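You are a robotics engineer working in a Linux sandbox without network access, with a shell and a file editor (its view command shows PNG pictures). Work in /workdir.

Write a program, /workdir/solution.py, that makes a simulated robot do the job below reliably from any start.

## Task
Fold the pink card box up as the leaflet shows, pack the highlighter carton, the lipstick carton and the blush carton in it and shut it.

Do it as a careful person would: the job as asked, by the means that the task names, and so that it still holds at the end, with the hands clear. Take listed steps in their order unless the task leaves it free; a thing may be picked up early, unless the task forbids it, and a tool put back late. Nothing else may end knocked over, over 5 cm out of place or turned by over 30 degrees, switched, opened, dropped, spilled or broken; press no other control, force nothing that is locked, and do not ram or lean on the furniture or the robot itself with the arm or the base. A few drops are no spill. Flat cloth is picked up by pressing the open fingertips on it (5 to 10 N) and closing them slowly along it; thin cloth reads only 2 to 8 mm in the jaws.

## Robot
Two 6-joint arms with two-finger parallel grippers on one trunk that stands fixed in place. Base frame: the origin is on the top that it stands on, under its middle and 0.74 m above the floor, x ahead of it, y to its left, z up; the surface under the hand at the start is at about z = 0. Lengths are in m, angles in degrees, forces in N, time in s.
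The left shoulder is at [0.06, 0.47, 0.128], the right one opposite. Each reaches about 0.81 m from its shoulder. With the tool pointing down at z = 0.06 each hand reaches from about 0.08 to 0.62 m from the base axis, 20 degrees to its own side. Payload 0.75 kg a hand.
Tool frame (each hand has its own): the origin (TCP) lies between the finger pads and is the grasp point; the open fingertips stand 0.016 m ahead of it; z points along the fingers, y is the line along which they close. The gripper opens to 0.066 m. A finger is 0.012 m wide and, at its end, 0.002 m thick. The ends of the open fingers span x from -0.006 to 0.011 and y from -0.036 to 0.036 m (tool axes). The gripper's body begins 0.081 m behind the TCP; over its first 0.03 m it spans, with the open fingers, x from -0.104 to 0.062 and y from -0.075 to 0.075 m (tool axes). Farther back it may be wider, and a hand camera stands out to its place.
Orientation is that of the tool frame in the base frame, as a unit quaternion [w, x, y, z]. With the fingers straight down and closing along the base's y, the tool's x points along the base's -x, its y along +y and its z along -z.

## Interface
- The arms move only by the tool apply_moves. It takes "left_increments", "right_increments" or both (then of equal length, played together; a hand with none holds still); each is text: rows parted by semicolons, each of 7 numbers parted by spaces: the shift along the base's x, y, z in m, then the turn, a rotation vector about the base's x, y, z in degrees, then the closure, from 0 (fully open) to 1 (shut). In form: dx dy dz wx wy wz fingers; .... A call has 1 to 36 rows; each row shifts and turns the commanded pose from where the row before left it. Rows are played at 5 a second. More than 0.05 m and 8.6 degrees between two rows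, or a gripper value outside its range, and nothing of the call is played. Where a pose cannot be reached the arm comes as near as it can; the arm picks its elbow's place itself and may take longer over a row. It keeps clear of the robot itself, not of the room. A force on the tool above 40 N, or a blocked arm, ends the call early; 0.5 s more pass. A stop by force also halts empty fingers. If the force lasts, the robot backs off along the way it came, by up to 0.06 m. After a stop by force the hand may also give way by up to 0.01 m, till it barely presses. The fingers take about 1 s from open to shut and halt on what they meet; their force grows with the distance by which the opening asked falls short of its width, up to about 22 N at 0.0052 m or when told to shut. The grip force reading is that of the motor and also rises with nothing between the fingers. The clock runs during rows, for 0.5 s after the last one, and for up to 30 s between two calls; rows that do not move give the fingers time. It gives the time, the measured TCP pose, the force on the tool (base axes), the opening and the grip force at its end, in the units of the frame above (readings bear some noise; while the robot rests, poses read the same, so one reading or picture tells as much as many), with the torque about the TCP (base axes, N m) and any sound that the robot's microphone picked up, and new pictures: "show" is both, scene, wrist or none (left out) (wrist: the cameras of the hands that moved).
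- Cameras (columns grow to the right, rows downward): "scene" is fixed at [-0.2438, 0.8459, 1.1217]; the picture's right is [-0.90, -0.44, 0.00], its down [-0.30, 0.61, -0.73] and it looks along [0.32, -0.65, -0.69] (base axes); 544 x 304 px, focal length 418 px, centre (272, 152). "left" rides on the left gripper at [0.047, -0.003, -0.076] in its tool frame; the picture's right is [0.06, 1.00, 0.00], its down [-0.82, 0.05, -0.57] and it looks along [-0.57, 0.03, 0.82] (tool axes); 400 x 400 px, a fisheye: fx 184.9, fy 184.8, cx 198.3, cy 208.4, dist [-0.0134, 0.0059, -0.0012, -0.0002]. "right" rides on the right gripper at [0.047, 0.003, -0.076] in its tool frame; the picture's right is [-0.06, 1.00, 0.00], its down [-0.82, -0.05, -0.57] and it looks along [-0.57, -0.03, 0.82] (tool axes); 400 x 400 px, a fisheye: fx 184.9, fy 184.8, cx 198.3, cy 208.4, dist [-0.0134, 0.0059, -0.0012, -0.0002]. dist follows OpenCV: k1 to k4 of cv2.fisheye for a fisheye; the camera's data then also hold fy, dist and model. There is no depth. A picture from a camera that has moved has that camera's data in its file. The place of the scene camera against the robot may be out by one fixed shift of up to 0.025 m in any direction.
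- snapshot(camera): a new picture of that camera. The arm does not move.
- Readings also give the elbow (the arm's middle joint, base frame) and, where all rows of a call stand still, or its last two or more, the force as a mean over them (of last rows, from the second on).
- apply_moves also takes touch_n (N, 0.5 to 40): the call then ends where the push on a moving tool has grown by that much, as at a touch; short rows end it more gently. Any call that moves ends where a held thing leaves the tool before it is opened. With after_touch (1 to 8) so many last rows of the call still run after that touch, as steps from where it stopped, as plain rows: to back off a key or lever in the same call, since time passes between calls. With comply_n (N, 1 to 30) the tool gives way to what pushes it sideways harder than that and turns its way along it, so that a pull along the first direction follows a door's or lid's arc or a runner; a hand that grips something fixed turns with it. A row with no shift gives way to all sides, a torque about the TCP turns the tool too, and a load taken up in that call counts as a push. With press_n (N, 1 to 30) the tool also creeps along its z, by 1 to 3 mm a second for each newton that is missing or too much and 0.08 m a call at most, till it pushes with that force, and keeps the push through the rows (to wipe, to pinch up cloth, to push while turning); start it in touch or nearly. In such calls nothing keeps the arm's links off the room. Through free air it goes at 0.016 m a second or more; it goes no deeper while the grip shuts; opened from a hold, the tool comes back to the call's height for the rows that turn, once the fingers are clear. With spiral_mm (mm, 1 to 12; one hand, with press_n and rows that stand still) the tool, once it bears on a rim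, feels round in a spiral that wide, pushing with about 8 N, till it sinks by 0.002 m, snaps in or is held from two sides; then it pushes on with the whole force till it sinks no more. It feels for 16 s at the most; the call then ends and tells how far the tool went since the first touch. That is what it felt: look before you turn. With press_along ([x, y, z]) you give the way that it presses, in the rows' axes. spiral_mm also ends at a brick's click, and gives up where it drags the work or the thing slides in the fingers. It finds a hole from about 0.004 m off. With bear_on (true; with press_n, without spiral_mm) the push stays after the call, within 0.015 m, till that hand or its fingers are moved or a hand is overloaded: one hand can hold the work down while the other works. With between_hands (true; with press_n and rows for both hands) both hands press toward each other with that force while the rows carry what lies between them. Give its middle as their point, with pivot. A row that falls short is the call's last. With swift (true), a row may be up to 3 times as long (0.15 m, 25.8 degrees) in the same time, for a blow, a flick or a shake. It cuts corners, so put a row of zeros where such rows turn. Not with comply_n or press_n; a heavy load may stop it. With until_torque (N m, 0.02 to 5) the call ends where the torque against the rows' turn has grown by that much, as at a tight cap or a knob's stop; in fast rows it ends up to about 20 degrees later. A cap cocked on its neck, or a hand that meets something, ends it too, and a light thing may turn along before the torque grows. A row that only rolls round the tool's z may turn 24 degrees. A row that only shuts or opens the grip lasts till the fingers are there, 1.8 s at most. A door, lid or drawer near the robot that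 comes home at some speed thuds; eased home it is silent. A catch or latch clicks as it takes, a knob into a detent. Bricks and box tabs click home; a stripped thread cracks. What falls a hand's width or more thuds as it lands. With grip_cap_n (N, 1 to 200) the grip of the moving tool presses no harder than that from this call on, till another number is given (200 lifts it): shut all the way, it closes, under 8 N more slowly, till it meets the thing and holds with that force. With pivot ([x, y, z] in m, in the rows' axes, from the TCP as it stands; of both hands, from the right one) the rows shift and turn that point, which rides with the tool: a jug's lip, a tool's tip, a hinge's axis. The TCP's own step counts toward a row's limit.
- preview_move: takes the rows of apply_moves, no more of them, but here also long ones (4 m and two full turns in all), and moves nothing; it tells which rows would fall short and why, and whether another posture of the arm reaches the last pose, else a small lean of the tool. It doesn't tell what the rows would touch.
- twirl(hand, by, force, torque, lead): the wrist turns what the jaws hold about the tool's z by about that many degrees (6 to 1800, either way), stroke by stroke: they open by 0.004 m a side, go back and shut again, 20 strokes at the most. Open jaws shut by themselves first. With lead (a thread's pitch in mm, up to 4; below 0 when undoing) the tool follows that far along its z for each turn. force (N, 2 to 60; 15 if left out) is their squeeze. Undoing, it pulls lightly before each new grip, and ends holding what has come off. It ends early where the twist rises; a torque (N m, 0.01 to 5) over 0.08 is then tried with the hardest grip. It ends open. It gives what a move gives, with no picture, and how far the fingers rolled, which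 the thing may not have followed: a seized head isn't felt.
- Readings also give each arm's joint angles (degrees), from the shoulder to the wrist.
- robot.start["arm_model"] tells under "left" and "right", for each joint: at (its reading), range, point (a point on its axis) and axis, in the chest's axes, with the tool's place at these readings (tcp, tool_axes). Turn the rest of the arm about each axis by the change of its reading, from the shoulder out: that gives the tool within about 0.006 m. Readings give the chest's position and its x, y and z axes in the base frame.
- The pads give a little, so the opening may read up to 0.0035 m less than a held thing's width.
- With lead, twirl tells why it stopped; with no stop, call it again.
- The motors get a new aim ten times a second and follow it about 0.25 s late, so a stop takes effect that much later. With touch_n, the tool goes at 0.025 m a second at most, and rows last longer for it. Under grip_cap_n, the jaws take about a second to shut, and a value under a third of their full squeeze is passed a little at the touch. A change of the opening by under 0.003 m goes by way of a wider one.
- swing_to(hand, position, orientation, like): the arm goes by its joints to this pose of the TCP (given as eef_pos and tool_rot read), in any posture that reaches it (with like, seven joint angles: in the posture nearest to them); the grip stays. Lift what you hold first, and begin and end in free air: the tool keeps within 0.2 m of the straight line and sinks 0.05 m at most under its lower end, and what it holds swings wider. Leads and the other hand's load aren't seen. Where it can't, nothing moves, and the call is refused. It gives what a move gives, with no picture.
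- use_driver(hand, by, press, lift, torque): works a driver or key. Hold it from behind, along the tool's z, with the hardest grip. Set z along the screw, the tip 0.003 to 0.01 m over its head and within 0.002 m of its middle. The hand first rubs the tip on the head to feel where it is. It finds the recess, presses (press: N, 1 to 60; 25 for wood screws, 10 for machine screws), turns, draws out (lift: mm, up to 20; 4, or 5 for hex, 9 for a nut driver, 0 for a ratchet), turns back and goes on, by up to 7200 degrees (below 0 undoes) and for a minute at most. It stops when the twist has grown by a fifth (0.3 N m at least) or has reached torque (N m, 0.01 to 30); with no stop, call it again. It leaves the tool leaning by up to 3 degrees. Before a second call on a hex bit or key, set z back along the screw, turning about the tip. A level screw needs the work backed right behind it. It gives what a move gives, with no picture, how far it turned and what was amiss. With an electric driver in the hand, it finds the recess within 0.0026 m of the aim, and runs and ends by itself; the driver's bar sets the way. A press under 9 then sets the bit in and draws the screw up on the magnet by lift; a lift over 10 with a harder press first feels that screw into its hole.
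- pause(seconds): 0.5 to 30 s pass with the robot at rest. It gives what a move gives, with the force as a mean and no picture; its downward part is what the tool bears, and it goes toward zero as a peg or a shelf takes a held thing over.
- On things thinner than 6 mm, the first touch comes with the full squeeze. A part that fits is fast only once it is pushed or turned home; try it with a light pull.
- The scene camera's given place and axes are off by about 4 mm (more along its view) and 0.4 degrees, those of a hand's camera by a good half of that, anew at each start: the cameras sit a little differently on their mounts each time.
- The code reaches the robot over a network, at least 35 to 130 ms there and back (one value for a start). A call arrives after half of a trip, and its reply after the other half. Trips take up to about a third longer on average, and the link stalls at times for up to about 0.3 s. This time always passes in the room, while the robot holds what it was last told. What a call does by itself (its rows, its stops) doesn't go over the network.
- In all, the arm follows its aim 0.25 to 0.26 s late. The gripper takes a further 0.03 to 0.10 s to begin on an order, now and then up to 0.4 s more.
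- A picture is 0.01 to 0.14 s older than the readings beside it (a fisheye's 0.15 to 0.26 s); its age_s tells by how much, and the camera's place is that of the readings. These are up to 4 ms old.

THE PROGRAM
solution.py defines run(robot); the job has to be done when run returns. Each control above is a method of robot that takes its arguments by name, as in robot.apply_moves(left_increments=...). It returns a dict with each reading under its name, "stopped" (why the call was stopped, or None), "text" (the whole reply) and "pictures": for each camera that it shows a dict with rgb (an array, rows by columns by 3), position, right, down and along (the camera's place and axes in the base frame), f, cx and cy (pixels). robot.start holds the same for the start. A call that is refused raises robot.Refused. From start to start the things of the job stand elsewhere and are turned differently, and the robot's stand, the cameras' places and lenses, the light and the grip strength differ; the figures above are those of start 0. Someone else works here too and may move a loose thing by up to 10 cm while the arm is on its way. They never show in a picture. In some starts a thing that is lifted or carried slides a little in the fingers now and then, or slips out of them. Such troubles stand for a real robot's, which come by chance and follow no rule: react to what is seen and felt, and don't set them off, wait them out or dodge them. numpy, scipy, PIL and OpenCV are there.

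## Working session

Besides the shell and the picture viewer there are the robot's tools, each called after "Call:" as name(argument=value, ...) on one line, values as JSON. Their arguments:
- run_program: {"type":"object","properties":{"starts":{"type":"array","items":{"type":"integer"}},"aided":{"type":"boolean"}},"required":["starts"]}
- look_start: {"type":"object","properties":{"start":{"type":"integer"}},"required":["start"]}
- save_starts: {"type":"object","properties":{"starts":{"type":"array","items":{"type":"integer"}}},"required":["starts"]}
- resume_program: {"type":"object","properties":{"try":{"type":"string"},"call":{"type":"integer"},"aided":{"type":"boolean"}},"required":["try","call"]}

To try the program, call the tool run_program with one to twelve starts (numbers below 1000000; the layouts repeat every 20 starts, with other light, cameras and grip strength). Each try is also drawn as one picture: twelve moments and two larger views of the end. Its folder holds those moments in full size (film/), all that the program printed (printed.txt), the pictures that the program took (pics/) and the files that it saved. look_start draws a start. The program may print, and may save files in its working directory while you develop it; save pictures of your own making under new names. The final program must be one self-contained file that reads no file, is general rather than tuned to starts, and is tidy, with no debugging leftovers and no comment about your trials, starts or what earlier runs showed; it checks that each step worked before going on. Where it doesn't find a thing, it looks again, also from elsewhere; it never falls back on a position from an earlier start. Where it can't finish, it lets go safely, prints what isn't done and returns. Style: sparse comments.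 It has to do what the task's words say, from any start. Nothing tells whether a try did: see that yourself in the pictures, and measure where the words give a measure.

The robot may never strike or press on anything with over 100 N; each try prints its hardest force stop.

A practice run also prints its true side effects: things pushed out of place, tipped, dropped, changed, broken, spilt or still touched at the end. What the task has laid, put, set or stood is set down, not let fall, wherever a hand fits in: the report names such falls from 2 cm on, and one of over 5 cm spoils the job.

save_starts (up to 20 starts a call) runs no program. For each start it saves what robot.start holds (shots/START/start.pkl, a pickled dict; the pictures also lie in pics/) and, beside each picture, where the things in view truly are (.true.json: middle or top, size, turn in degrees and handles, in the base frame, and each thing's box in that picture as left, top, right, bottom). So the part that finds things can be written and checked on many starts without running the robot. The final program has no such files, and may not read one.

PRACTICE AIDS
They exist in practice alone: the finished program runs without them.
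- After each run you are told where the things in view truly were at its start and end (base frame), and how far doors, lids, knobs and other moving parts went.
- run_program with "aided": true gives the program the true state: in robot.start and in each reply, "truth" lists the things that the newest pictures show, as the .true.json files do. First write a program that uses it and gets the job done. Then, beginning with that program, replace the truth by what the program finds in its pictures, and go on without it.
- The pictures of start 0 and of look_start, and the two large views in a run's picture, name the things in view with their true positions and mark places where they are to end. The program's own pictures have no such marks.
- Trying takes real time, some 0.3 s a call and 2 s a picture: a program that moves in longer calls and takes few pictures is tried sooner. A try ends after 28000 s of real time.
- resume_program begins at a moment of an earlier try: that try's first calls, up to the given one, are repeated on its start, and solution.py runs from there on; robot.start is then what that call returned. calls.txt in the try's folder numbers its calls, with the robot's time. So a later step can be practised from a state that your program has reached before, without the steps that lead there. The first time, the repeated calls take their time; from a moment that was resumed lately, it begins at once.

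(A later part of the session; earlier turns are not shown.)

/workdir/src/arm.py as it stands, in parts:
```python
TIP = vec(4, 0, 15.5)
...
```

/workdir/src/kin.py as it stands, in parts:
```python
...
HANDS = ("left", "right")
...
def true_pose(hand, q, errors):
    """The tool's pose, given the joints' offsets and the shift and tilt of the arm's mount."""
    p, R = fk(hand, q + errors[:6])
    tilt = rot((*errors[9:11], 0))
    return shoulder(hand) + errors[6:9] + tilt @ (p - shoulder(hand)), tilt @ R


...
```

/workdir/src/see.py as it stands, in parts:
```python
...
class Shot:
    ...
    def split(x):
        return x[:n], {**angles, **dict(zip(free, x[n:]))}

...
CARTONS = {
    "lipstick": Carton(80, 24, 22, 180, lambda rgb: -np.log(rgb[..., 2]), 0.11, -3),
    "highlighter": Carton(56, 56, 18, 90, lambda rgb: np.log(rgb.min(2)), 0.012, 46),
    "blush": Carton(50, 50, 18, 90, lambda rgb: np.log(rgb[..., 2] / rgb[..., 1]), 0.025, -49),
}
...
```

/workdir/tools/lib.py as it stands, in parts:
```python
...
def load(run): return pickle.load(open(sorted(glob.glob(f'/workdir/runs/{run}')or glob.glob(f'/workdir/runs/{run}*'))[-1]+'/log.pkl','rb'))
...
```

```bash
cd /workdir; ./pr 038_start101 150 | sed -n '/== 10/,/== -> False/p' | grep -v -e shoot -e park -e spot_ | cut -c1-120 | head -20; ./pr 038_start115 150 | sed -n '/== 13/,/While/p' | cut -c1-120 | head -20;  ./pr 038_start115 150 | sed -n '/== 5/,/== 6/p' | cut -c1-120 | tail -22
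```

```text
== 10 packing the lipstick carton t=764
  measure_carton 0.37 [ 197.5 -309.1   92. ]
  lettering 0.507
#281 pick |r[-332 -15 44] e[-0.5 -1. -1.1] F[1 0 3]  lips(222 -318 19 176/0)
#282 feel_down |r[-333 -17 14] e[-1.4 -3. -0.2] F[1 0 2]  lips(220 -320 20 -177/90)
#283 feel_down |r[-332 -15 12] e[-0.5 -1.4 0.4] F[2 0 3]  
#284 feel_down |r[-332 -15 10] e[-0.9 -1.4 0.7] F[0 0 8]  lips(219 -320 20 -176/90)
#285 pick |r[-329 -17 16] e[1.9 -2.9 1.3] F[-1 0 -1] o20.7  lips(199 -321 20 -179/90)
#286 pick |r[-333 -12 75] e[-1.6 1.5 -1. ] F[0 1 -4] o20.7  lips(194 -324 79 -178/90)
#287 pack |r[-2 -2 83] e[-3.4 0.9 5.7] F[-9 1 0] o20.7  lips(240 4 87 170/91)
#288 pack |r[2 -3 48] e[0.3 0.3 4.5] F[2 0 2] o20.7  lips(241 8 53 169/91)
#289 feel_down |r[2 -4 18] e[0.1 -1. 2.7] F[2 0 2] o20.7  lips(243 8 22 170/91)
#290 feel_down |r[2 -4 15] e[0.6 -1.2 2.8] F[2 1 2] o20.7  lips(243 8 20 170/91)
#291 feel_down |r[2 -4 12] e[0.5 -1.1 2.4] F[2 1 2] o20.7  lips(243 8 17 169/91)
#292 feel_down |r[2 -4 10] e[0.8 -1.3 3. ] F[2 0 7] o20.7  lips(243 8 15 169/91)
#293 pack |r[2 -5 8] e[0.9 -1.5 1.1] F[2 0 4]  lips(243 8 15 170/90)
  find_box [240.9  19.3  80.1] err [ 0.3  0.4 -0.1] share 0.98 rs=87(89) rbe=88(86) rfe=88(90) ls=87(90) lbe=88(86) lfe=
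  measure_carton 0.16 [244.   -0.   78.1]
== -> False
== 10 packing the lipstick carton t=802
== 13 shutting the lid t=856
#328 shut |r[-66 -58 79] e[-1.1 -0.9 -2.2] F[0 -1 3]  
  outline_share 0.98
#329 shut |r[-66 -58 54] e[-1.2 -1. -2.3] F[-1 0 16]  
#330 raise_lid |l[248 47 152] e[0.6 -0.8 0.1] F[0 0 2]  
#331 raise_lid |l[247 47 76] e[-0. -0.6 -0.8] F[-1 -1 3]  
#332 raise_lid |l[160 49 134] e[1.2 0.9 -0.8] F[4 3 0]  l=4
#333 raise_lid |l[67 49 156] e[-1.1 1.2 -0.1] F[4 3 -1]  l=7 lbe=89
#334 tuck_lid |l[-2 48 131] e[-1.4 -0. 0.4] F[1 -1 3]  blus(294 13 12 -10/1) lips(246 21 14 -12/1) high(199 30 13 -100/1
#335 tuck_lid |l[-2 47 129] e[-0.5 -1.1 -1.5] F[6 3 -2]  
#336 tuck_lid |l[-42 48 146] e[-1.6 -0.4 0.4] F[6 2 -1]  blus(294 14 12 -10/0) lips(246 21 14 -12/0) high(199 30 12 -100
#337 tuck_lid |l[-47 48 133] e[-1.5 0. -0.2] F[6 3 -1]  f=62 l=45
#338 tuck_lid |l[-49 48 122] e[-2.3 0.1 1.7] F[5 2 0]  f=71 l=50
#339 tuck_lid |l[-50 48 106] e[-1.7 0. 0.8] F[6 3 0]  f=74 l=62
#340 tuck_lid |l[-51 48 94] e[-2.6 -0.1 1.8] F[6 3 0]  f=83 l=65
#341 tuck_lid |l[-50 48 88] e[-2.1 -0.1 2.6] F[6 2 1]  f=90 l=67
#342 tuck_lid |l[-51 48 76] e[-1.3 0.1 1. ] F[-4 -1 4]  f=94 l=72
#343 tuck_lid |l[-53 48 72] e[-1.1 -0.2 9.9] F[1 2 13]  l=74 rw=91
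#344 tuck_lid |l[-4 48 83] e[-0.6 -0.3 9.4] F[-3 -2 10]  f=97 l=69
#345 tuck_lid |l[-4 48 83] e[-0.5 -0.5 11. ] F[1 -1 13]  
#139 roll_front |r[-34 -24 80] e[1.9 -2.5 3.5] F[-9 0 1]  pink(273 48 1 74/0) iw=13 wt=36 rfe=91
#140 roll_front |r[-21 -24 58] e[2.2 -2. 4. ] F[-8 1 2]  wt=78 fw=88
#141 roll_front |r[-24 -24 46] e[1.3 -2. 3.9] F[4 0 5]  pink(273 48 1 73/0) wt=96 rs=90
#142 roll_front |r[-27 -23 36] e[2.2 -0.8 3. ] F[3 -1 6]  pink(271 45 1 72/0) iw=24 wt=98
#143 roll_front |r[-35 -23 25] e[2.6 -1. 1.2] F[6 -1 4]  iw=45
#144 lock_front |r[-34 -23 16] e[3.6 -1.2 7.3] F[-6 1 1]  iw=51
#145 lock_front |r[-59 -25 16] e[3.8 -3.1 7.3] F[8 -1 3] o7.2  pink(272 48 1 73/0) iw=109 fw=90 wt=71
#146 lock_front |r[-58 -25 16] e[4.1 -2.9 7. ] F[10 -2 3] o7.2  
#147 lock_front |r[-58 -25 16] e[4.1 -3. 8. ] F[3 0 15] o7.2  
#148 lock_front |r[-59 -25 16] e[4. -2.9 7.6] F[5 -1 19] o7.2  iw=103 wt=78
#149 lock_front |r[-59 -25 15] e[3.9 -2.8 7.3] F[3 0 20] o7.2  iw=99 wt=81
#150 lock_front |r[-59 -25 15] e[3.9 -3.2 6.8] F[-2 0 22] o7.2 ['heard: click, click'] iw=97 wt=84
#151 lock_front |r[-60 -25 13] e[2.9 -2.8 4.5] F[-4 0 -2]  
#152 let_go |r[-59 -25 13] e[3.4 -3.3 5.1] F[-3 0 -2]  
#153 park |r[-314 -93 170] e[-0.6 0.1 -0.4] F[3 -2 0]  
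#154 let_go |l[22 87 35] e[-2.2 -3.6 3.8] F[-1 -1 -2]  pink(272 47 1 72/0)
#155 park |l[222 80 169] e[3. 1. -1.2] F[-1 -3 -2]  
#156 shoot |r[-28 -50 179] e[1.2 2.2 5.1] F[-9 2 -4]  
  find_box [270.9  49.   73. ] err [-0.6  0.8  0.4] share 0.99 rs=88(90) rbe=85(86) rfe=91(90) ls=88(90) lbe=85(86) lfe=
#157 park |r[-315 -93 171] e[-1.7 -0.2 1.4] F[4 -2 0]  
== -> True
== 6 folding the lid's flap t=467
```

```bash
cd /workdir; cat > tools/carts.py <<'E'
from lib import *
for pat in sys.argv[1:]:
  for d in sorted(glob.glob(f'/workdir/runs/{pat}*')):
    L=load(d.split('/')[-1]); o=[]
    for i,e in enumerate(L[:-1]):
        if e['tag']=='pick' and L[i+1]['tag']=='pack':
            n=list(CARTONS)[e['step']-10]; s=n[:4]
            for f in (L[i-1],e,L[i+1],L[i+2]):
                a=f['state']['arms']['right']; p,R=true_pose('right',a['q'],a['errors']); t=f['T'][n+' carton']
                s+=' %d,%d/%d'%(*(R.T@(1000*np.array(t['centre'])-p)-TIP)[::2].round(),t.get('tilt',0))
            o.append(s)
    print(d[-3:],' | '.join(o))
E
./py tools/carts.py 036 038; ./py - <<'E'
from lib import *
for s in range(20):
    r=pickle.load(open(f'/workdir/shots/{s}/start.pkl','rb')); print(s,*[(np.int32(1000*np.array(r[h+'_eef_pos'])).tolist(),int(r[h+'_joint angles'][3])) for h in HANDS])
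E
```

```text
101 lips 4,-5/0 4,-5/0 5,-5/1 4,-6/1 | high 2,-4/0 3,-4/0 0,-4/1 0,-4/1
106 lips 0,-1/0 0,-2/0 1,-2/1 1,-2/1 | high 0,-2/0 0,-3/0 5,-3/1 5,-3/1 | blus 0,-3/0 0,-2/0 4,-2/1 4,-2/0
108 lips 1,-3/0 1,-4/0 1,-4/0 1,-4/1 | lips 0,-4/0 -2,-5/0 -2,-5/0 -1,-4/0 | lips 0,-3/0 0,-3/0 0,-2/0 0,-2/0 | lips -3,-3/0 -3,-3/1 -3,-3/0 -3,-3/0
109 lips 6,-3/0 5,-3/0 4,-3/0 4,-4/0 | high 1,0/0 1,0/0 2,6/2 2,6/1 | blus 4,-3/0 3,-2/0 5,-3/1 5,-2/1
113 lips 3,-3/0 3,-3/0 2,-3/1 2,-3/1 | high 1,-2/0 0,-2/0 -1,-1/1 -1,-1/1 | blus 0,-5/0 0,-4/0 -1,-4/1 -1,-4/0
115 lips 5,-4/0 6,-4/0 5,-5/1 5,-4/1 | high 4,-2/0 4,-1/0 0,-1/0 1,-1/0 | blus 7,-5/0 6,-4/0 4,-4/1 4,-5/1
100 lips 2,-3/0 2,-4/0 1,-4/0 0,-4/0 | high 2,-2/0 3,-2/0 0,-2/1 -1,-3/0 | blus -1,-1/0 -1,-1/0 0,-2/1 0,-2/1
101 lips 13,-4/90 13,-4/90 14,-5/91 13,-5/91
104 lips 0,-3/0 0,-3/0 -2,-4/0 -2,-4/0 | high 4,-2/0 4,-2/0 0,-3/1 -1,-3/1 | blus -1,-2/0 -2,-1/0 -1,-2/1 -1,-2/1
108 lips 3,-4/0 3,-4/0 2,-4/1 2,-3/0 | high 18,-3/0 12,8/35 11,8/34 15,-3/2
111 lips -1,-2/0 0,-2/0 -1,-4/0 -1,-3/0 | high 19,-2/0 20,-2/0 21,-3/1 21,-3/1 | blus -4,-3/0 -4,-3/0 4,-4/1 4,-4/1
115 lips 2,-6/0 2,-6/0 1,-6/0 2,-6/0 | high 1,-2/0 1,-2/0 -2,-2/1 -2,-2/1 | blus 0,-5/0 0,-4/0 -3,-4/1 -2,-5/1
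117 lips 3,-3/0 4,-3/0 3,-4/0 3,-4/0 | high 2,-4/0 2,-3/0 1,-4/1 1,-4/1 | blus 2,-2/0 2,-2/0 3,-2/1 2,-2/1
118 
0 ([396, 470, 246], 91) ([348, -482, 251], 99)
1 ([395, 470, 203], 99) ([287, -304, 337], 80)
2 ([396, 470, 269], 85) ([393, -449, 275], 85)
3 ([288, -12, 207], 21) ([298, -384, 258], 104)
4 ([396, 471, 272], 85) ([328, -485, 277], 97)
5 ([396, 469, 266], 86) ([322, -421, 273], 98)
6 ([396, 470, 253], 89) ([353, -385, 257], 95)
7 ([396, 471, 289], 81) ([295, -451, 294], 98)
8 ([396, 470, 248], 90) ([297, -369, 254], 104)
9 ([396, 469, 269], 86) ([295, -381, 273], 101)
10 ([396, 469, 252], 89) ([360, -419, 257], 95)
11 ([395, 470, 202], 99) ([324, -488, 304], 92)
12 ([395, 469, 203], 99) ([318, -469, 309], 92)
13 ([395, 469, 203], 99) ([298, -376, 296], 95)
14 ([395, 470, 203], 99) ([370, -445, 316], 80)
15 ([287, -14, 204], 15) ([369, -424, 244], 96)
16 ([396, 469, 265], 87) ([370, -421, 271], 90)
17 ([395, 469, 203], 99) ([305, -383, 315], 90)
18 ([396, 470, 225], 95) ([329, -369, 230], 103)
19 ([395, 470, 202], 99) ([293, -365, 313], 91)
```

```bash
cd /workdir; wc -l src/*.py; cat mk
```

```text
  124 src/arm.py
   88 src/base0.py
   87 src/base1.py
   55 src/box.py
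   72 src/dev.py
   78 src/dev_old.py
  412 src/job.py
  126 src/kin.py
  191 src/rig.py
  279 src/see.py
 1512 total
#!/usr/bin/env python3
# ./mk final | ./mk [RUN_startN:CALL] [FIRST-LAST] [exp ...]
import sys,glob,pickle,re,numpy as np
a=sys.argv[1:]; st='None'; first,last=0,None
src=''.join(open(f'src/{f}.py').read() for f in('kin','arm','box','see','rig','job'))
if a==['final']: open('solution.py','w').write(src); sys.exit()
if a and ':' in a[0]:
    run,n=a.pop(0).split(':'); L=pickle.load(open(sorted(glob.glob(f'runs/{run}')or glob.glob(f'runs/{run}*'))[-1]+'/log.pkl','rb')); e=[e for e in L if e['n']==int(n)][-1]
    np.set_printoptions(precision=9); first=e.get('next',e['step']); st=repr(dict(n=e['n'],T=e['T'],state=e.get('after',e['state']))).replace('array(','np.array(')
if a and re.fullmatch(r'\d*-\d*',a[0]): f,l=a.pop(0).split('-'); first=int(f) if f else first; last=int(l)+1 if l else None
open('solution.py','w').write(src+''.join(open(f).read() for f in ['src/dev.py']+[f'exp/{x}.py' for x in a])+f'\nFIRST,LAST={first},{last}\nSTATE={st}\n'); print('steps',first,last)
```

```bash
cd /workdir; cat src/kin.py src/arm.py
```

```text
import math
import re
from collections import namedtuple
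from contextlib import suppress
from functools import cached_property, partial

import cv2
import numpy as np
from scipy.ndimage import gaussian_filter, gaussian_filter1d, map_coordinates, uniform_filter1d
from scipy.optimize import least_squares
from scipy.spatial.transform import Rotation

# Lengths are in mm and angles in degrees throughout.
HANDS = ("left", "right")
SIGN = {"left": 1.0, "right": -1.0}
OTHER = {"left": "right", "right": "left"}
X, Y, Z = np.eye(3)


def cos(a):
    return math.cos(math.radians(a))


def sin(a):
    return math.sin(math.radians(a))


def rx(a):
    c, s = cos(a), sin(a)
    return np.array([[1, 0, 0], [0, c, -s], [0, s, c]])


def ry(a):
    c, s = cos(a), sin(a)
    return np.array([[c, 0, s], [0, 1, 0], [-s, 0, c]])


def rz(a):
    c, s = cos(a), sin(a)
    return np.array([[c, -s, 0], [s, c, 0], [0, 0, 1]])


def rot(w):
    return cv2.Rodrigues(np.radians(np.asarray(w, float)))[0]


def rotvec(R):
    return Rotation.from_matrix(R).as_rotvec(degrees=True)


def vec(*v):
    return np.array(v, float)


def norm(v):
    return np.linalg.norm(v, axis=-1)


def unit(v):
    v = np.asarray(v, float)
    return v / (norm(v)[..., None] + 1e-12)


def bearing(v):
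    return math.degrees(math.atan2(v[1], v[0]))


def wrap(a, period=360, near=0):
    return near + (a - near + period / 2) % period - period / 2


# ---------------------------------------------------------------- arms

LINK = np.array([[0, 0, 1.0], [0, 1, 0], [-1, 0, 0]])
UPPER, FORE, HAND = vec(59.55, 0, 300), 300.0, 199.7
LIMITS = np.array([[-175, 175], [-104, 70], [13, 178], [-175, 175], [-105, 126], [-175, 175.0]])
SLACK = vec(0.18, 0.58, 0.48, 0.18, 0.18, 0.2)
SAG = vec(0, 0.4, 0.35, 0, 0.05, 0)
STROKE = 66.0


def shoulder(hand):
    return vec(60, 470 * SIGN[hand], 128)


def fk(hand, q):
    s = -SIGN[hand]
    upper = rz(s * q[0]) @ ry(q[1])
    fore = upper @ ry(q[2] - 90)
    tool = fore @ rx(s * q[3]) @ ry(q[4]) @ rx(s * q[5])
    return shoulder(hand) + upper @ UPPER + fore[:, 0] * FORE + tool[:, 0] * HAND, tool @ LINK


def true_pose(hand, q, errors):
    """The tool's pose, given the joints' offsets and the shift and tilt of the arm's mount."""
    p, R = fk(hand, q + errors[:6])
    tilt = rot((*errors[9:11], 0))
    return shoulder(hand) + errors[6:9] + tilt @ (p - shoulder(hand)), tilt @ R


def ik(hand, p, R, near=None):
    s = -SIGN[hand]
    w = p - HAND * R[:, 2] - shoulder(hand)
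    a = norm(UPPER)
    d = np.clip(norm(w), 50, a + FORE - 0.01)
    turn = math.degrees(math.atan2(w[1], w[0]))
    rise = math.degrees(math.atan2(w[2], math.hypot(w[0], w[1])) + math.acos((a * a + d * d - FORE**2) / (2 * a * d)))
    fore = rise - 180 + math.degrees(math.acos((a * a + FORE**2 - d * d) / (2 * a * FORE)))
    lean = math.degrees(math.atan2(UPPER[2], UPPER[0])) - rise
    M = (rz(turn) @ ry(-fore)).T @ R @ LINK.T
    first, last = math.atan2(M[1, 0], -M[2, 0]), math.atan2(M[0, 1], M[0, 2])
    bend = math.acos(min(1.0, M[0, 0]))
    q = vec(s * turn, lean, 90 - fore - lean, s * math.degrees(first), math.degrees(bend), s * math.degrees(last))
    if near is not None and abs(wrap(q[3] - near[3])) > 90:
        q[3:] = wrap(q[3] + 180), -q[4], wrap(q[5] + 180)
    return q


def in_reach(q):
    return bool(np.all(q > LIMITS[:, 0]) and np.all(q < LIMITS[:, 1]))


def read_pose(reply, hand):
    w, x, y, z = reply[hand + "_tool_rot"]
    return 1000 * np.array(reply[hand + "_eef_pos"]), Rotation.from_quat([x, y, z, w]).as_matrix()



TIP = vec(4, 0, 15.5)
DOWN = np.diag([-1.0, 1, -1])
GIVE = vec(0.8, 0.18, 0.16, 0.85, 0.35, 2.0) / 1000


class Trouble(Exception):
    pass


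class Slip(Trouble):
    pass


class OutOfReach(Trouble):
    pass


class Way(namedtuple("Way", "at R gap finger push step", defaults=(None, None, None, 0, np.zeros(3), None))):
    """Where one fingertip (or, as finger 0, their middle) is to go and how it is to push. None keeps a value."""

    def seen_from(self, pose):
        turn = rz(pose[2])
        at = None if self.at is None else to_base(self.at, pose)
        return self._replace(at=at, R=None if self.R is None else turn @ self.R, push=turn @ self.push)


def aim(toward, tilt, camera):
    """Tool axes for a hand that leans toward one bearing and has its camera on another."""
    return rot(tilt * vec(-sin(toward), cos(toward), 0)) @ rz(camera - 180) @ DOWN


def fingertip(gap, finger):
    return TIP + finger * gap / 2 * Y


def as_row(shift, turn, gap):
    return " ".join(f"{v:.6f}" for v in (*shift / 1000, *rotvec(turn), np.clip(1 - gap / STROKE, 0, 1)))


class Arm:
    """Turns wanted fingertip poses into rows, allowing for joint offsets, friction and softness."""

    def __init__(self, hand, reply):
        self.hand = hand
        self.errors, self.sag = np.zeros(17), SAG.copy()
        self.gap, self.holds = STROKE, False
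        self.sync(reply)
        self.last = self.q, self.gap, self.push, TIP

    def sync(self, reply):
        self.read(reply)
        self.command, self.adrift = fk(self.hand, self.q - self.droop(self.q)), True
        self.goal = self.aimed = self.q
        self.lean, self.push = np.zeros(6), np.zeros(3)

    def read(self, reply):
        self.q = ik(self.hand, *read_pose(reply, self.hand), np.delete(reply[self.hand + "_joint angles"], 2))
        self.opening = 1000 * reply[self.hand + "_opening"]
        self.force = np.array(reply[self.hand + "_contact_force"])

    def learn(self, gain):
        if norm(self.force) < 8 and not norm(self.push) and not self.adrift:
            self.sag += gain * np.clip(self.q - self.goal, -0.6, 0.6)

    def droop(self, q):
        stretch = (ry(q[1]) @ UPPER)[0] + FORE * sin(q[1] + q[2])
        return self.sag + vec(0, 0.003 * (stretch - 300), 0, 0, 0, 0)

    def pose(self, q):
        return true_pose(self.hand, q, self.errors)

    def tip(self, finger=0, q=None):
        p, R = self.pose(self.q if q is None else q)
        return p + R @ fingertip(self.gap, finger)

    def joints(self, at, R, point):
        root, level = shoulder(self.hand), rot((*self.errors[9:11], 0)).T
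        q = ik(self.hand, root + level @ (at - R @ point - root - self.errors[6:9]), level @ R)
        if not in_reach(q):
            raise OutOfReach(f"the {self.hand} hand cannot reach {np.round(at)}")
        return q - self.errors[:6]

    def reaches(self, at, R):
        q = ik(self.hand, at - R @ TIP, R)
        return in_reach(q) and q[2] > 40

    def stance(self, at, R):
        """Tilt vector and camera bearing, the latter unwound so that the wrist never passes its stop."""
        axis = np.cross(-Z, R[:, 2])
        tilt = unit(axis) * math.degrees(math.atan2(norm(axis), -R[2, 2]))
        home = wrap(bearing(shoulder(self.hand) - at + HAND * R[:, 2]), near=90 * SIGN[self.hand])
        return vec(*tilt[:2], wrap(bearing(rot(-tilt) @ R[:, 0]), near=home))

    def plan(self, ways, step):
        q, gap, push, rows = self.goal, self.gap, self.push, []
        for way in ways:
            p0, R0 = self.pose(q)
            at0, gap0, push0 = p0 + R0 @ fingertip(gap, way.finger), gap, push
            shift = np.zeros(3) if way.at is None else way.at - at0
            stance = self.stance(at0, R0)
            turn = np.zeros(3) if way.R is None else self.stance(at0 + shift, way.R) - stance
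            widen = 0 if way.gap is None else way.gap - gap0
            n = math.ceil(max(1, norm(shift) / (way.step or step), norm(turn) / 6.5, abs(widen) / 9, norm(way.push - push0) / 4))
            for k in np.arange(1, n + 1) / n:
                gap, push = gap0 + k * widen, push0 + k * (way.push - push0)
                point = fingertip(gap, way.finger)
                *tilt, camera = stance + k * turn
                q = self.joints(at0 + k * shift, rot((*tilt, 0)) @ aim(0, 0, camera), point)
                rows.append((q, gap, push, point))
        return rows

    def row(self, q, gap, push, point):
        aimed, self.last = q.copy(), (q, gap, push, point)
        self.holds &= gap < 1
        if norm(push):
            tips = np.array([p + R @ point for p, R in (self.pose(q + d) for d in 0.01 * np.eye(7, 6))])
            aimed += GIVE * ((tips[:6] - tips[6]) @ push) / math.radians(0.01)
        self.lean = np.clip(self.lean + 3 * (aimed - self.aimed), -SLACK, SLACK)
        self.goal, self.aimed, self.gap, self.push = q, aimed, gap, push
        (p0, R0), self.command = self.command, fk(self.hand, aimed - self.droop(q) + self.lean)
        p, R = self.command
        return as_row(p - p0, R @ R0.T, gap)
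```

```bash
cd /workdir; cat src/box.py src/see.py
```

```text
# ---------------------------------------------------------------- the box
# Box frame: x runs from the middle of the base toward the lid, y to the left.

CARD = 2.5
Panel = namedtuple("Panel", "parent hinge out outline")


def mirrored(*half):
    return [*half, *((x, -y) for x, y in reversed(half))]


def blank():
    tab = ((-174.8, 31), (-176.6, 35), (-176.6, 65), (-174.8, 69))
    panels = {
        "base": Panel(None, (0, 0), 0, mirrored((-65.5, 91), (65.5, 91))),
        "front wall": Panel("base", (-65.5, 0), 180, mirrored((-117.8, 91), (-65.5, 91))),
        "wall top": Panel("front wall", (-117.8, 0), 180, mirrored((-124.1, 88.5), (-117.8, 91))),
        "inner wall": Panel("wall top", (-124.1, 0), 180, mirrored(*tab, (-174.8, 86), (-124.1, 88.5))),
        "back wall": Panel("base", (65.5, 0), 0, mirrored((65.5, 91), (118.3, 91))),
        "lid": Panel("back wall", (118.3, 0), 0, mirrored((118.3, 87.2), (240.7, 87.2))),
        "flap": Panel("lid", (240.7, 0), 0, mirrored((240.7, 83), (285.8, 71))),
    }
    wing = ((123.7, 87.2), (127.2, 97.9), (134.6, 108.2), (150, 120), (173.4, 132.4), (218.4, 132.4), (235.7, 87.2))
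    ear = ((62.8, 93.6), (62.8, 142.2), (102.2, 142.2), (122.3, 132.1), (122.3, 93.6))
    for hand, s in SIGN.items():
        side = [(-62.8, 91 * s), (-62.8, 144 * s), (62.8, 144 * s), (62.8, 91 * s)]
        panels[hand + " side"] = Panel("base", (0, 91 * s), 90 * s, side)
        panels[hand + " wing"] = Panel("lid", (0, 87.2 * s), 90 * s, [(x, y * s) for x, y in wing])
        for end, e in (("back", 1), ("front", -1)):
            panels[f"{hand} {end} ear"] = Panel(hand + " side", (62.8 * e, 0), 90 - 90 * e, [(x * e, y * s) for x, y in ear])
    return panels


PANELS = blank()


def heading(a):
    return vec(cos(a), sin(a), 0)


def frames(angles):
    """Turn and shift that carry each panel from the flat blank to its folded place."""
    placed = {}
    for name, panel in PANELS.items():
        R0, p0 = placed.get(panel.parent, (np.eye(3), np.zeros(3)))
        R, hinge = R0 @ rot(angles.get(name, 0) * heading(panel.out - 90)), vec(*panel.hinge, CARD / 2)
        placed[name] = R, p0 + (R0 - R) @ hinge
    return placed



def on_panel(name, point, angles):
    R, p = frames(angles)[name]
    return R @ vec(*point) + p

# ---------------------------------------------------------------- pictures


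class Shot:
    """One picture of a hand's camera, with the posture that it was taken in."""

    def __init__(self, arm, reply):
        picture = reply["pictures"][arm.hand]
        p, R = read_pose(reply, arm.hand)
        self.arm, self.q = arm, arm.q
        self.seat = R.T @ (1000 * np.array(picture["position"]) - p)
        self.axes = R.T @ np.column_stack([picture[k] for k in ("right", "down", "along")])
        self.focal, self.centre = vec(picture["f"], picture["fy"]), vec(picture["cx"], picture["cy"]) + 0.5
        self.lens = [*picture["dist"][::-1], 1]
        self.rgb = gaussian_filter(np.asarray(picture["rgb"], float), (0.7, 0.7, 0)) + 4
        r, g, b = self.rgb.transpose(2, 0, 1)
        light = self.rgb.max(2)
        self.level = np.percentile(light, 85)
        self.lit = light > 0.33 * self.level
        self.tint, self.pink = np.log(r * b / g**2), (r + b - 2 * g) / self.level

    def camera(self, errors=None):
        errors = self.arm.errors if errors is None else errors
        p, R = true_pose(self.arm.hand, self.q, errors)
        return p + R @ (self.seat + errors[11:14]), R @ rot(errors[14:]) @ self.axes

    def project(self, points, camera=None):
        eye, axes = camera or self.camera()
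        d = (points - eye) @ axes
        across = np.hypot(d[..., 0], d[..., 1]) + 1e-9
        angle = np.arctan2(across, d[..., 2])
        return self.centre + self.focal * d[..., :2] * (angle * np.polyval(self.lens, angle**2) / across)[..., None]

    def on_plane(self, pixels, z):
        eye, axes = self.camera()
        d = (pixels - self.centre) / self.focal
        angle = norm(d) / np.polyval(self.lens, norm(d) ** 2)
        rays = np.column_stack([unit(d) * np.sin(angle)[:, None], np.cos(angle)]) @ axes.T
        return eye + rays * ((z - eye[2]) / np.minimum(rays[:, 2], -0.05))[:, None]

    @cached_property
    def card(self):
        """+1 where pink card shows, -1 where something else does, 0 where it is too dark to tell."""
        plain = np.percentile(self.tint[self.lit], 15)
        return np.where(self.tint > plain + 0.27, 1.0, -1.0) * self.lit


def sample(image, pixels, order=1):
    return map_coordinates(image, [pixels[..., 1], pixels[..., 0]], order=order)


def to_base(points, pose):
    x, y, yaw, z, roll, pitch = (*pose, 0, 0, 0)[:6]
    return points @ (rz(yaw) @ ry(pitch) @ rx(roll)).T + vec(x, y, z)


def rim(outline, spacing=5):
    corners = np.array(outline, float)
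    corners = corners if cv2.contourArea(np.float32(corners), True) > 0 else corners[::-1]
    sides = [np.linspace(a, b, math.ceil(norm(b - a) / spacing), False) for a, b in zip(corners, np.roll(corners, -1, 0))]
    return np.insert(np.vstack(sides), 2, CARD / 2, 1)


RIMS = {name: rim(panel.outline) for name, panel in PANELS.items()}


def faces(eye, pose, angles):
    """The rim of each panel's face that is turned toward the eye, in the base frame."""
    rims = []
    for name, (R, p) in frames(angles).items():
        points = RIMS[name] @ R.T + p
        a, b = to_base(np.array([points[0], points[0] + R[:, 2]]), pose)
        rims.append(to_base(points + np.tanh((eye - a) @ (b - a) / 10) * CARD / 2 * R[:, 2], pose))
    return rims


def silhouette(shot, pose, angles, zoom=1):
    camera = shot.camera()
    mask = np.zeros(zoom * np.array(shot.lit.shape), np.uint8)
    for points in faces(camera[0], pose, angles):
        cv2.fillPoly(mask, [np.int32(16 * zoom * np.clip(shot.project(points, camera), -400, 800))], 1, shift=4)
    return mask


def agreement(shot, pose, angles):
    return shot.card[silhouette(shot, pose, angles, 2)[::2, ::2] > 0].sum()


def edge_points(eye, pose, angles, part=0.5):
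    return np.vstack([r + part * (np.roll(r, -1, 0) - r) for r in faces(eye, pose, angles)])


def match_edges(shot, pose, angles, reach):
    """For the model's outline: which points have a card edge nearby, where it is, its normal, and the share found."""
    camera = shot.camera()
    at, ahead = (shot.project(edge_points(camera[0], pose, angles, part), camera) for part in (0.5, 0.6))
    normal = unit(ahead - at)[:, ::-1] * (1, -1)
    mask = silhouette(shot, pose, angles, 2)
    cover = [sum(sample(mask, 2 * (at + side * d * normal), 0) for d in (1, 3, 5)) for side in (1, -1)]
    normal[cover[0] > 0] *= -1
    steps = np.arange(-reach - 3, reach + 3.1, 0.5)
    lines = at[:, None] + steps[:, None] * normal[:, None]
    card = sample(shot.card, lines, 0)
    fall = -gaussian_filter1d(sample(shot.pink, lines), 1.5, order=1, mode="nearest")
    before, here, after = fall[:, 5:-7], fall[:, 6:-6], fall[:, 7:-5]
    edge = (here >= before) & (here > after) & (here > 0.012) & (card[:, :-12] > 0) & (card[:, 12:] < 0)
    best = np.arange(len(at)), np.where(edge, here / (1 + abs(steps[6:-6]) / reach), 0).argmax(1)
    offset = steps[6:-6][best[1]] + 0.25 * (before - after)[best] / ((before - 2 * here + after)[best] - 1e-9)
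    outer = (np.minimum(*cover) == 0) & (np.maximum(*cover) == 3)
    visible = outer & (card[:, len(steps) // 2 - 6 : len(steps) // 2 + 7 : 6] != 0).all(1)
    found = outer & edge.any(1)
    return found, (at + offset[:, None] * normal)[found], normal[found], (found & visible).sum() / max(visible.sum(), 40)


def refine(shot, pose, angles, free=(), reaches=(8, 4, 2.5)):
    """Fits the pose and the free hinges to the card's edges; also gives the share of the outline that was found."""
    n = len(pose)
    x = vec(*pose, *(angles.get(name, 0) for name in free))
    leeway = vec(*(20, 20, 8, 20, 5, 5)[:n], *[4] * len(free))
    camera = shot.camera()

    def split(x):
        return x[:n], {**angles, **dict(zip(free, x[n:]))}

    for reach in reaches:
        found, seen, normal, _ = match_edges(shot, *split(x), reach)

        def misfit(y):
            pixels = shot.project(edge_points(camera[0], *split(y))[found], camera)
            return np.r_[((pixels - seen) * normal).sum(1), (y - x) / leeway]

        x = least_squares(misfit, x, loss="cauchy", f_scale=reach / 5, x_scale=leeway, max_nfev=6).x
    return *split(x), match_edges(shot, *split(x), 2)[3]


def spread(angles):
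    points = []
    for name, (R, p) in frames(angles).items():
        middle = RIMS[name].mean(0)
        points.append((middle + 0.85 * (RIMS[name][::7] - middle)) @ R.T + p)
    return np.vstack(points)


def search(shot, around, angles, shift, turn):
    """The best few poses on a grid, by how much of the model falls on card."""
    points, card = spread(angles), gaussian_filter(shot.card, 2.5)
    grid = np.mgrid[-shift : shift + 1 : 8, -shift : shift + 1 : 8, :1].reshape(3, -1).T
    ranked = []
    for yaw in around[2] + np.arange(-turn, turn + 1, 4):
        scores = sample(card, shot.project(to_base(points, (*around[:2], yaw)) + grid[:, None]), 0).mean(1)
        ranked.append((scores.max(), *(around[:2] + grid[scores.argmax(), :2]), wrap(yaw)))
    peaks = [r for i, r in enumerate(ranked) if r == max(ranked[max(0, i - 2) : i + 3])]
    return [vec(*r[1:]) for r in sorted(peaks, reverse=True)[:4]]


def find_blank(shot, around=None):
    """Pose of the flat blank as an uncalibrated camera sees it, and the share of its outline that was found."""
    if around is None:
        rows, columns = np.nonzero(cv2.erode(np.uint8(shot.card > 0), np.ones((21, 21))))
        if not len(rows):
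            return None, 0
        middle = np.median(shot.on_plane(np.column_stack([columns, rows]), 0), 0)
        guesses = search(shot, middle, {}, 120, 180)
    else:
        guesses = search(shot, around, {}, 56, 12)[:1]
    fits = [refine(shot, (*guess, 0, 0, 0), {}, reaches=(14, 10, 6, 4, 2.5))[::2] for guess in guesses]
    return max(fits, key=lambda fit: fit[1])


def find_box(shot, pose, angles, expected):
    """Pose and hinge angles of the partly folded box, given how it last stood and which folds were tried since."""

    def settle(pose, angles):
        for _ in range(2):
            pose = refine(shot, pose, angles, reaches=(10, 5))[0]
            for name in expected:
                start = angles.get(name, 0)
                swing = np.arange(-69 if name.endswith("ear") else 0, 97, 3) + start % 3
                best = max(swing, key=lambda a: agreement(shot, pose, {**angles, name: a}) - 0.25 * abs(a - start))
                angles = {**angles, name: best}
        pose, fitted, share = refine(shot, pose, angles, [name for name, a in angles.items() if a], (5, 3, 2.5))
        return pose, {**angles, **{name: fitted[name] for name in expected if not name.endswith("ear")}}, share

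    def guesses():
        yield from ((pose, state) for state in states)
        yield from ((guess, state) for state in states for guess in search(shot, pose, state, 128, 108))

    states, fits = [{**angles, **expected}, angles][: 1 + bool(expected)], []
    for guess in guesses():
        fits.append(settle(*guess))
        if fits[-1][2] > 0.88:
            break
    return max(fits, key=lambda fit: fit[2])


def outline_share(shot, pose, angles):
    return match_edges(shot, pose, angles, 5)[3]


def calibrate(arms, sightings):
    """Fits each arm's joint offsets, mount and camera seat, and the blank's pose, to pictures of the flat blank."""
    matches = []
    for shot, pose in sightings:
        found, seen, normal, _ = match_edges(shot, pose, {}, 2)
        matches.append((shot, edge_points(1e3 * Z, (0, 0, 0), {})[found], seen, normal))
    leeway = 3 * np.tile((1, 0.5, 0.5, 3, 2, 3, 3, 3, 1.5, 0.4, 0.4, 3, 3, 3, 0.25, 0.25, 0.25), 2)

    def misses(x):
        errors, bloom = dict(zip(HANDS, x[5:].reshape(2, -1))), dict(zip(HANDS, x[3:5]))
        return [
            ((shot.project(to_base(points, x[:3]), shot.camera(errors[shot.arm.hand])) - seen) * normal).sum(1)
            + bloom[shot.arm.hand]
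            for shot, points, seen, normal in matches
        ]

    x = np.r_[sightings[-1][1][:3], 0, 0, 0 * leeway]
    for loss, scale in (("soft_l1", 5), ("cauchy", 0.5)):
        x = least_squares(lambda x: np.concatenate([*misses(x), x[5:] / leeway]), x, loss=loss, f_scale=scale).x
    for hand, errors in zip(HANDS, x[5:].reshape(2, -1)):
        arms[hand].errors = errors
    return x[:3], [np.median(abs(miss)) for miss in misses(x)]


# ---------------------------------------------------------------- cartons

Carton = namedtuple("Carton", "length width height period shade ink place")
CARTONS = {
    "lipstick": Carton(80, 24, 22, 180, lambda rgb: -np.log(rgb[..., 2]), 0.11, -3),
    "highlighter": Carton(56, 56, 18, 90, lambda rgb: np.log(rgb.min(2)), 0.012, 46),
    "blush": Carton(50, 50, 18, 90, lambda rgb: np.log(rgb[..., 2] / rgb[..., 1]), 0.025, -49),
}
BOARD, VIEW = 8, 120


def top_view(shot, carton, pose, floor, pitch):
    """The carton's own shade over the plane of its top, with the print closed over, and where that plane is in clear view."""
    grid = to_base(pitch * np.mgrid[-VIEW : VIEW + 1, -VIEW : VIEW + 1, :1][..., 0].T, (*pose, floor + carton.height))
    pixels = shot.project(grid)
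    blot = cv2.getStructuringElement(cv2.MORPH_ELLIPSE, (int(14 / pitch) | 1,) * 2)
    view = cv2.morphologyEx(np.float32(sample(carton.shade(shot.rgb), pixels)), cv2.MORPH_CLOSE, blot)
    on_table = (abs(grid - (210, -100, 0)) < (270, 350, 99)).all(-1) & (norm(grid) > 100) & (norm(grid - (50, -470, 0)) > 110)
    return view, np.float32(on_table & (pixels[..., 1] < 155) & (norm(pixels - shot.centre) < 180))


def best_rectangle(shot, carton, around, floor, pitch, turns):
    """Contrast and pose of the rectangle of the carton's size that shows a step all along its four sides."""
    images = top_view(shot, carton, around, floor, pitch)
    a, b = round(carton.length / pitch / 2), round(carton.width / pitch / 2)
    ranked = []
    for yaw in turns:
        turn = cv2.getRotationMatrix2D((VIEW, VIEW), float(yaw), 1)
        view, clear = (cv2.warpAffine(image, turn, image.shape, borderMode=cv2.BORDER_REPLICATE) for image in images)
        steps = []
        for across, along, axes in ((a, b, (1, 0)), (b, a, (0, 1))):
            strip = uniform_filter1d(view, along - 2, axes[1])
            for i, j in ((1, 1), (1, -1), (-1, 1), (-1, -1)):
                inner, outer = (np.roll(strip, (i * (across + d), j * (along // 2 - 1)), axes) for d in (-3, 3))
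                steps.append(np.maximum(np.tanh(1.5 * (inner - outer)), 0.005))
        _, contrast, _, (u, v) = cv2.minMaxLoc(gaussian_filter(np.prod(steps, 0) ** 0.125, 0.7) * clear)
        pose = vec(*around[:2], around[2] + yaw)
        ranked.append((contrast, *to_base(pitch * vec(u - VIEW, v - VIEW, 0), pose)[:2], pose[2]))
    contrast, *pose = max(ranked)
    return contrast, vec(*pose)


def spot_carton(shot, carton, around, floor):
    return best_rectangle(shot, carton, (*around[:2], 0), floor, 2, range(0, carton.period, 5))


def measure_carton(shot, carton, pose, floor):
    return best_rectangle(shot, carton, pose, floor, 0.5, range(-15, 16))


def lettering(shot, carton, pose, floor):
    """How strong a line of print there is on the supposed carton; shadows and gaps have none."""
    grid = np.mgrid[-0.3:0.3:25j, -0.35:0.35:25j, :1][..., 0].T * (carton.length, carton.width, 0)
    top = np.log(sample(shot.rgb[..., 1], shot.project(to_base(grid, (*pose, floor + carton.height)))))
    return max(np.median(abs(np.diff(lines, 2)), 1).max() for lines in (top, top.T))
```

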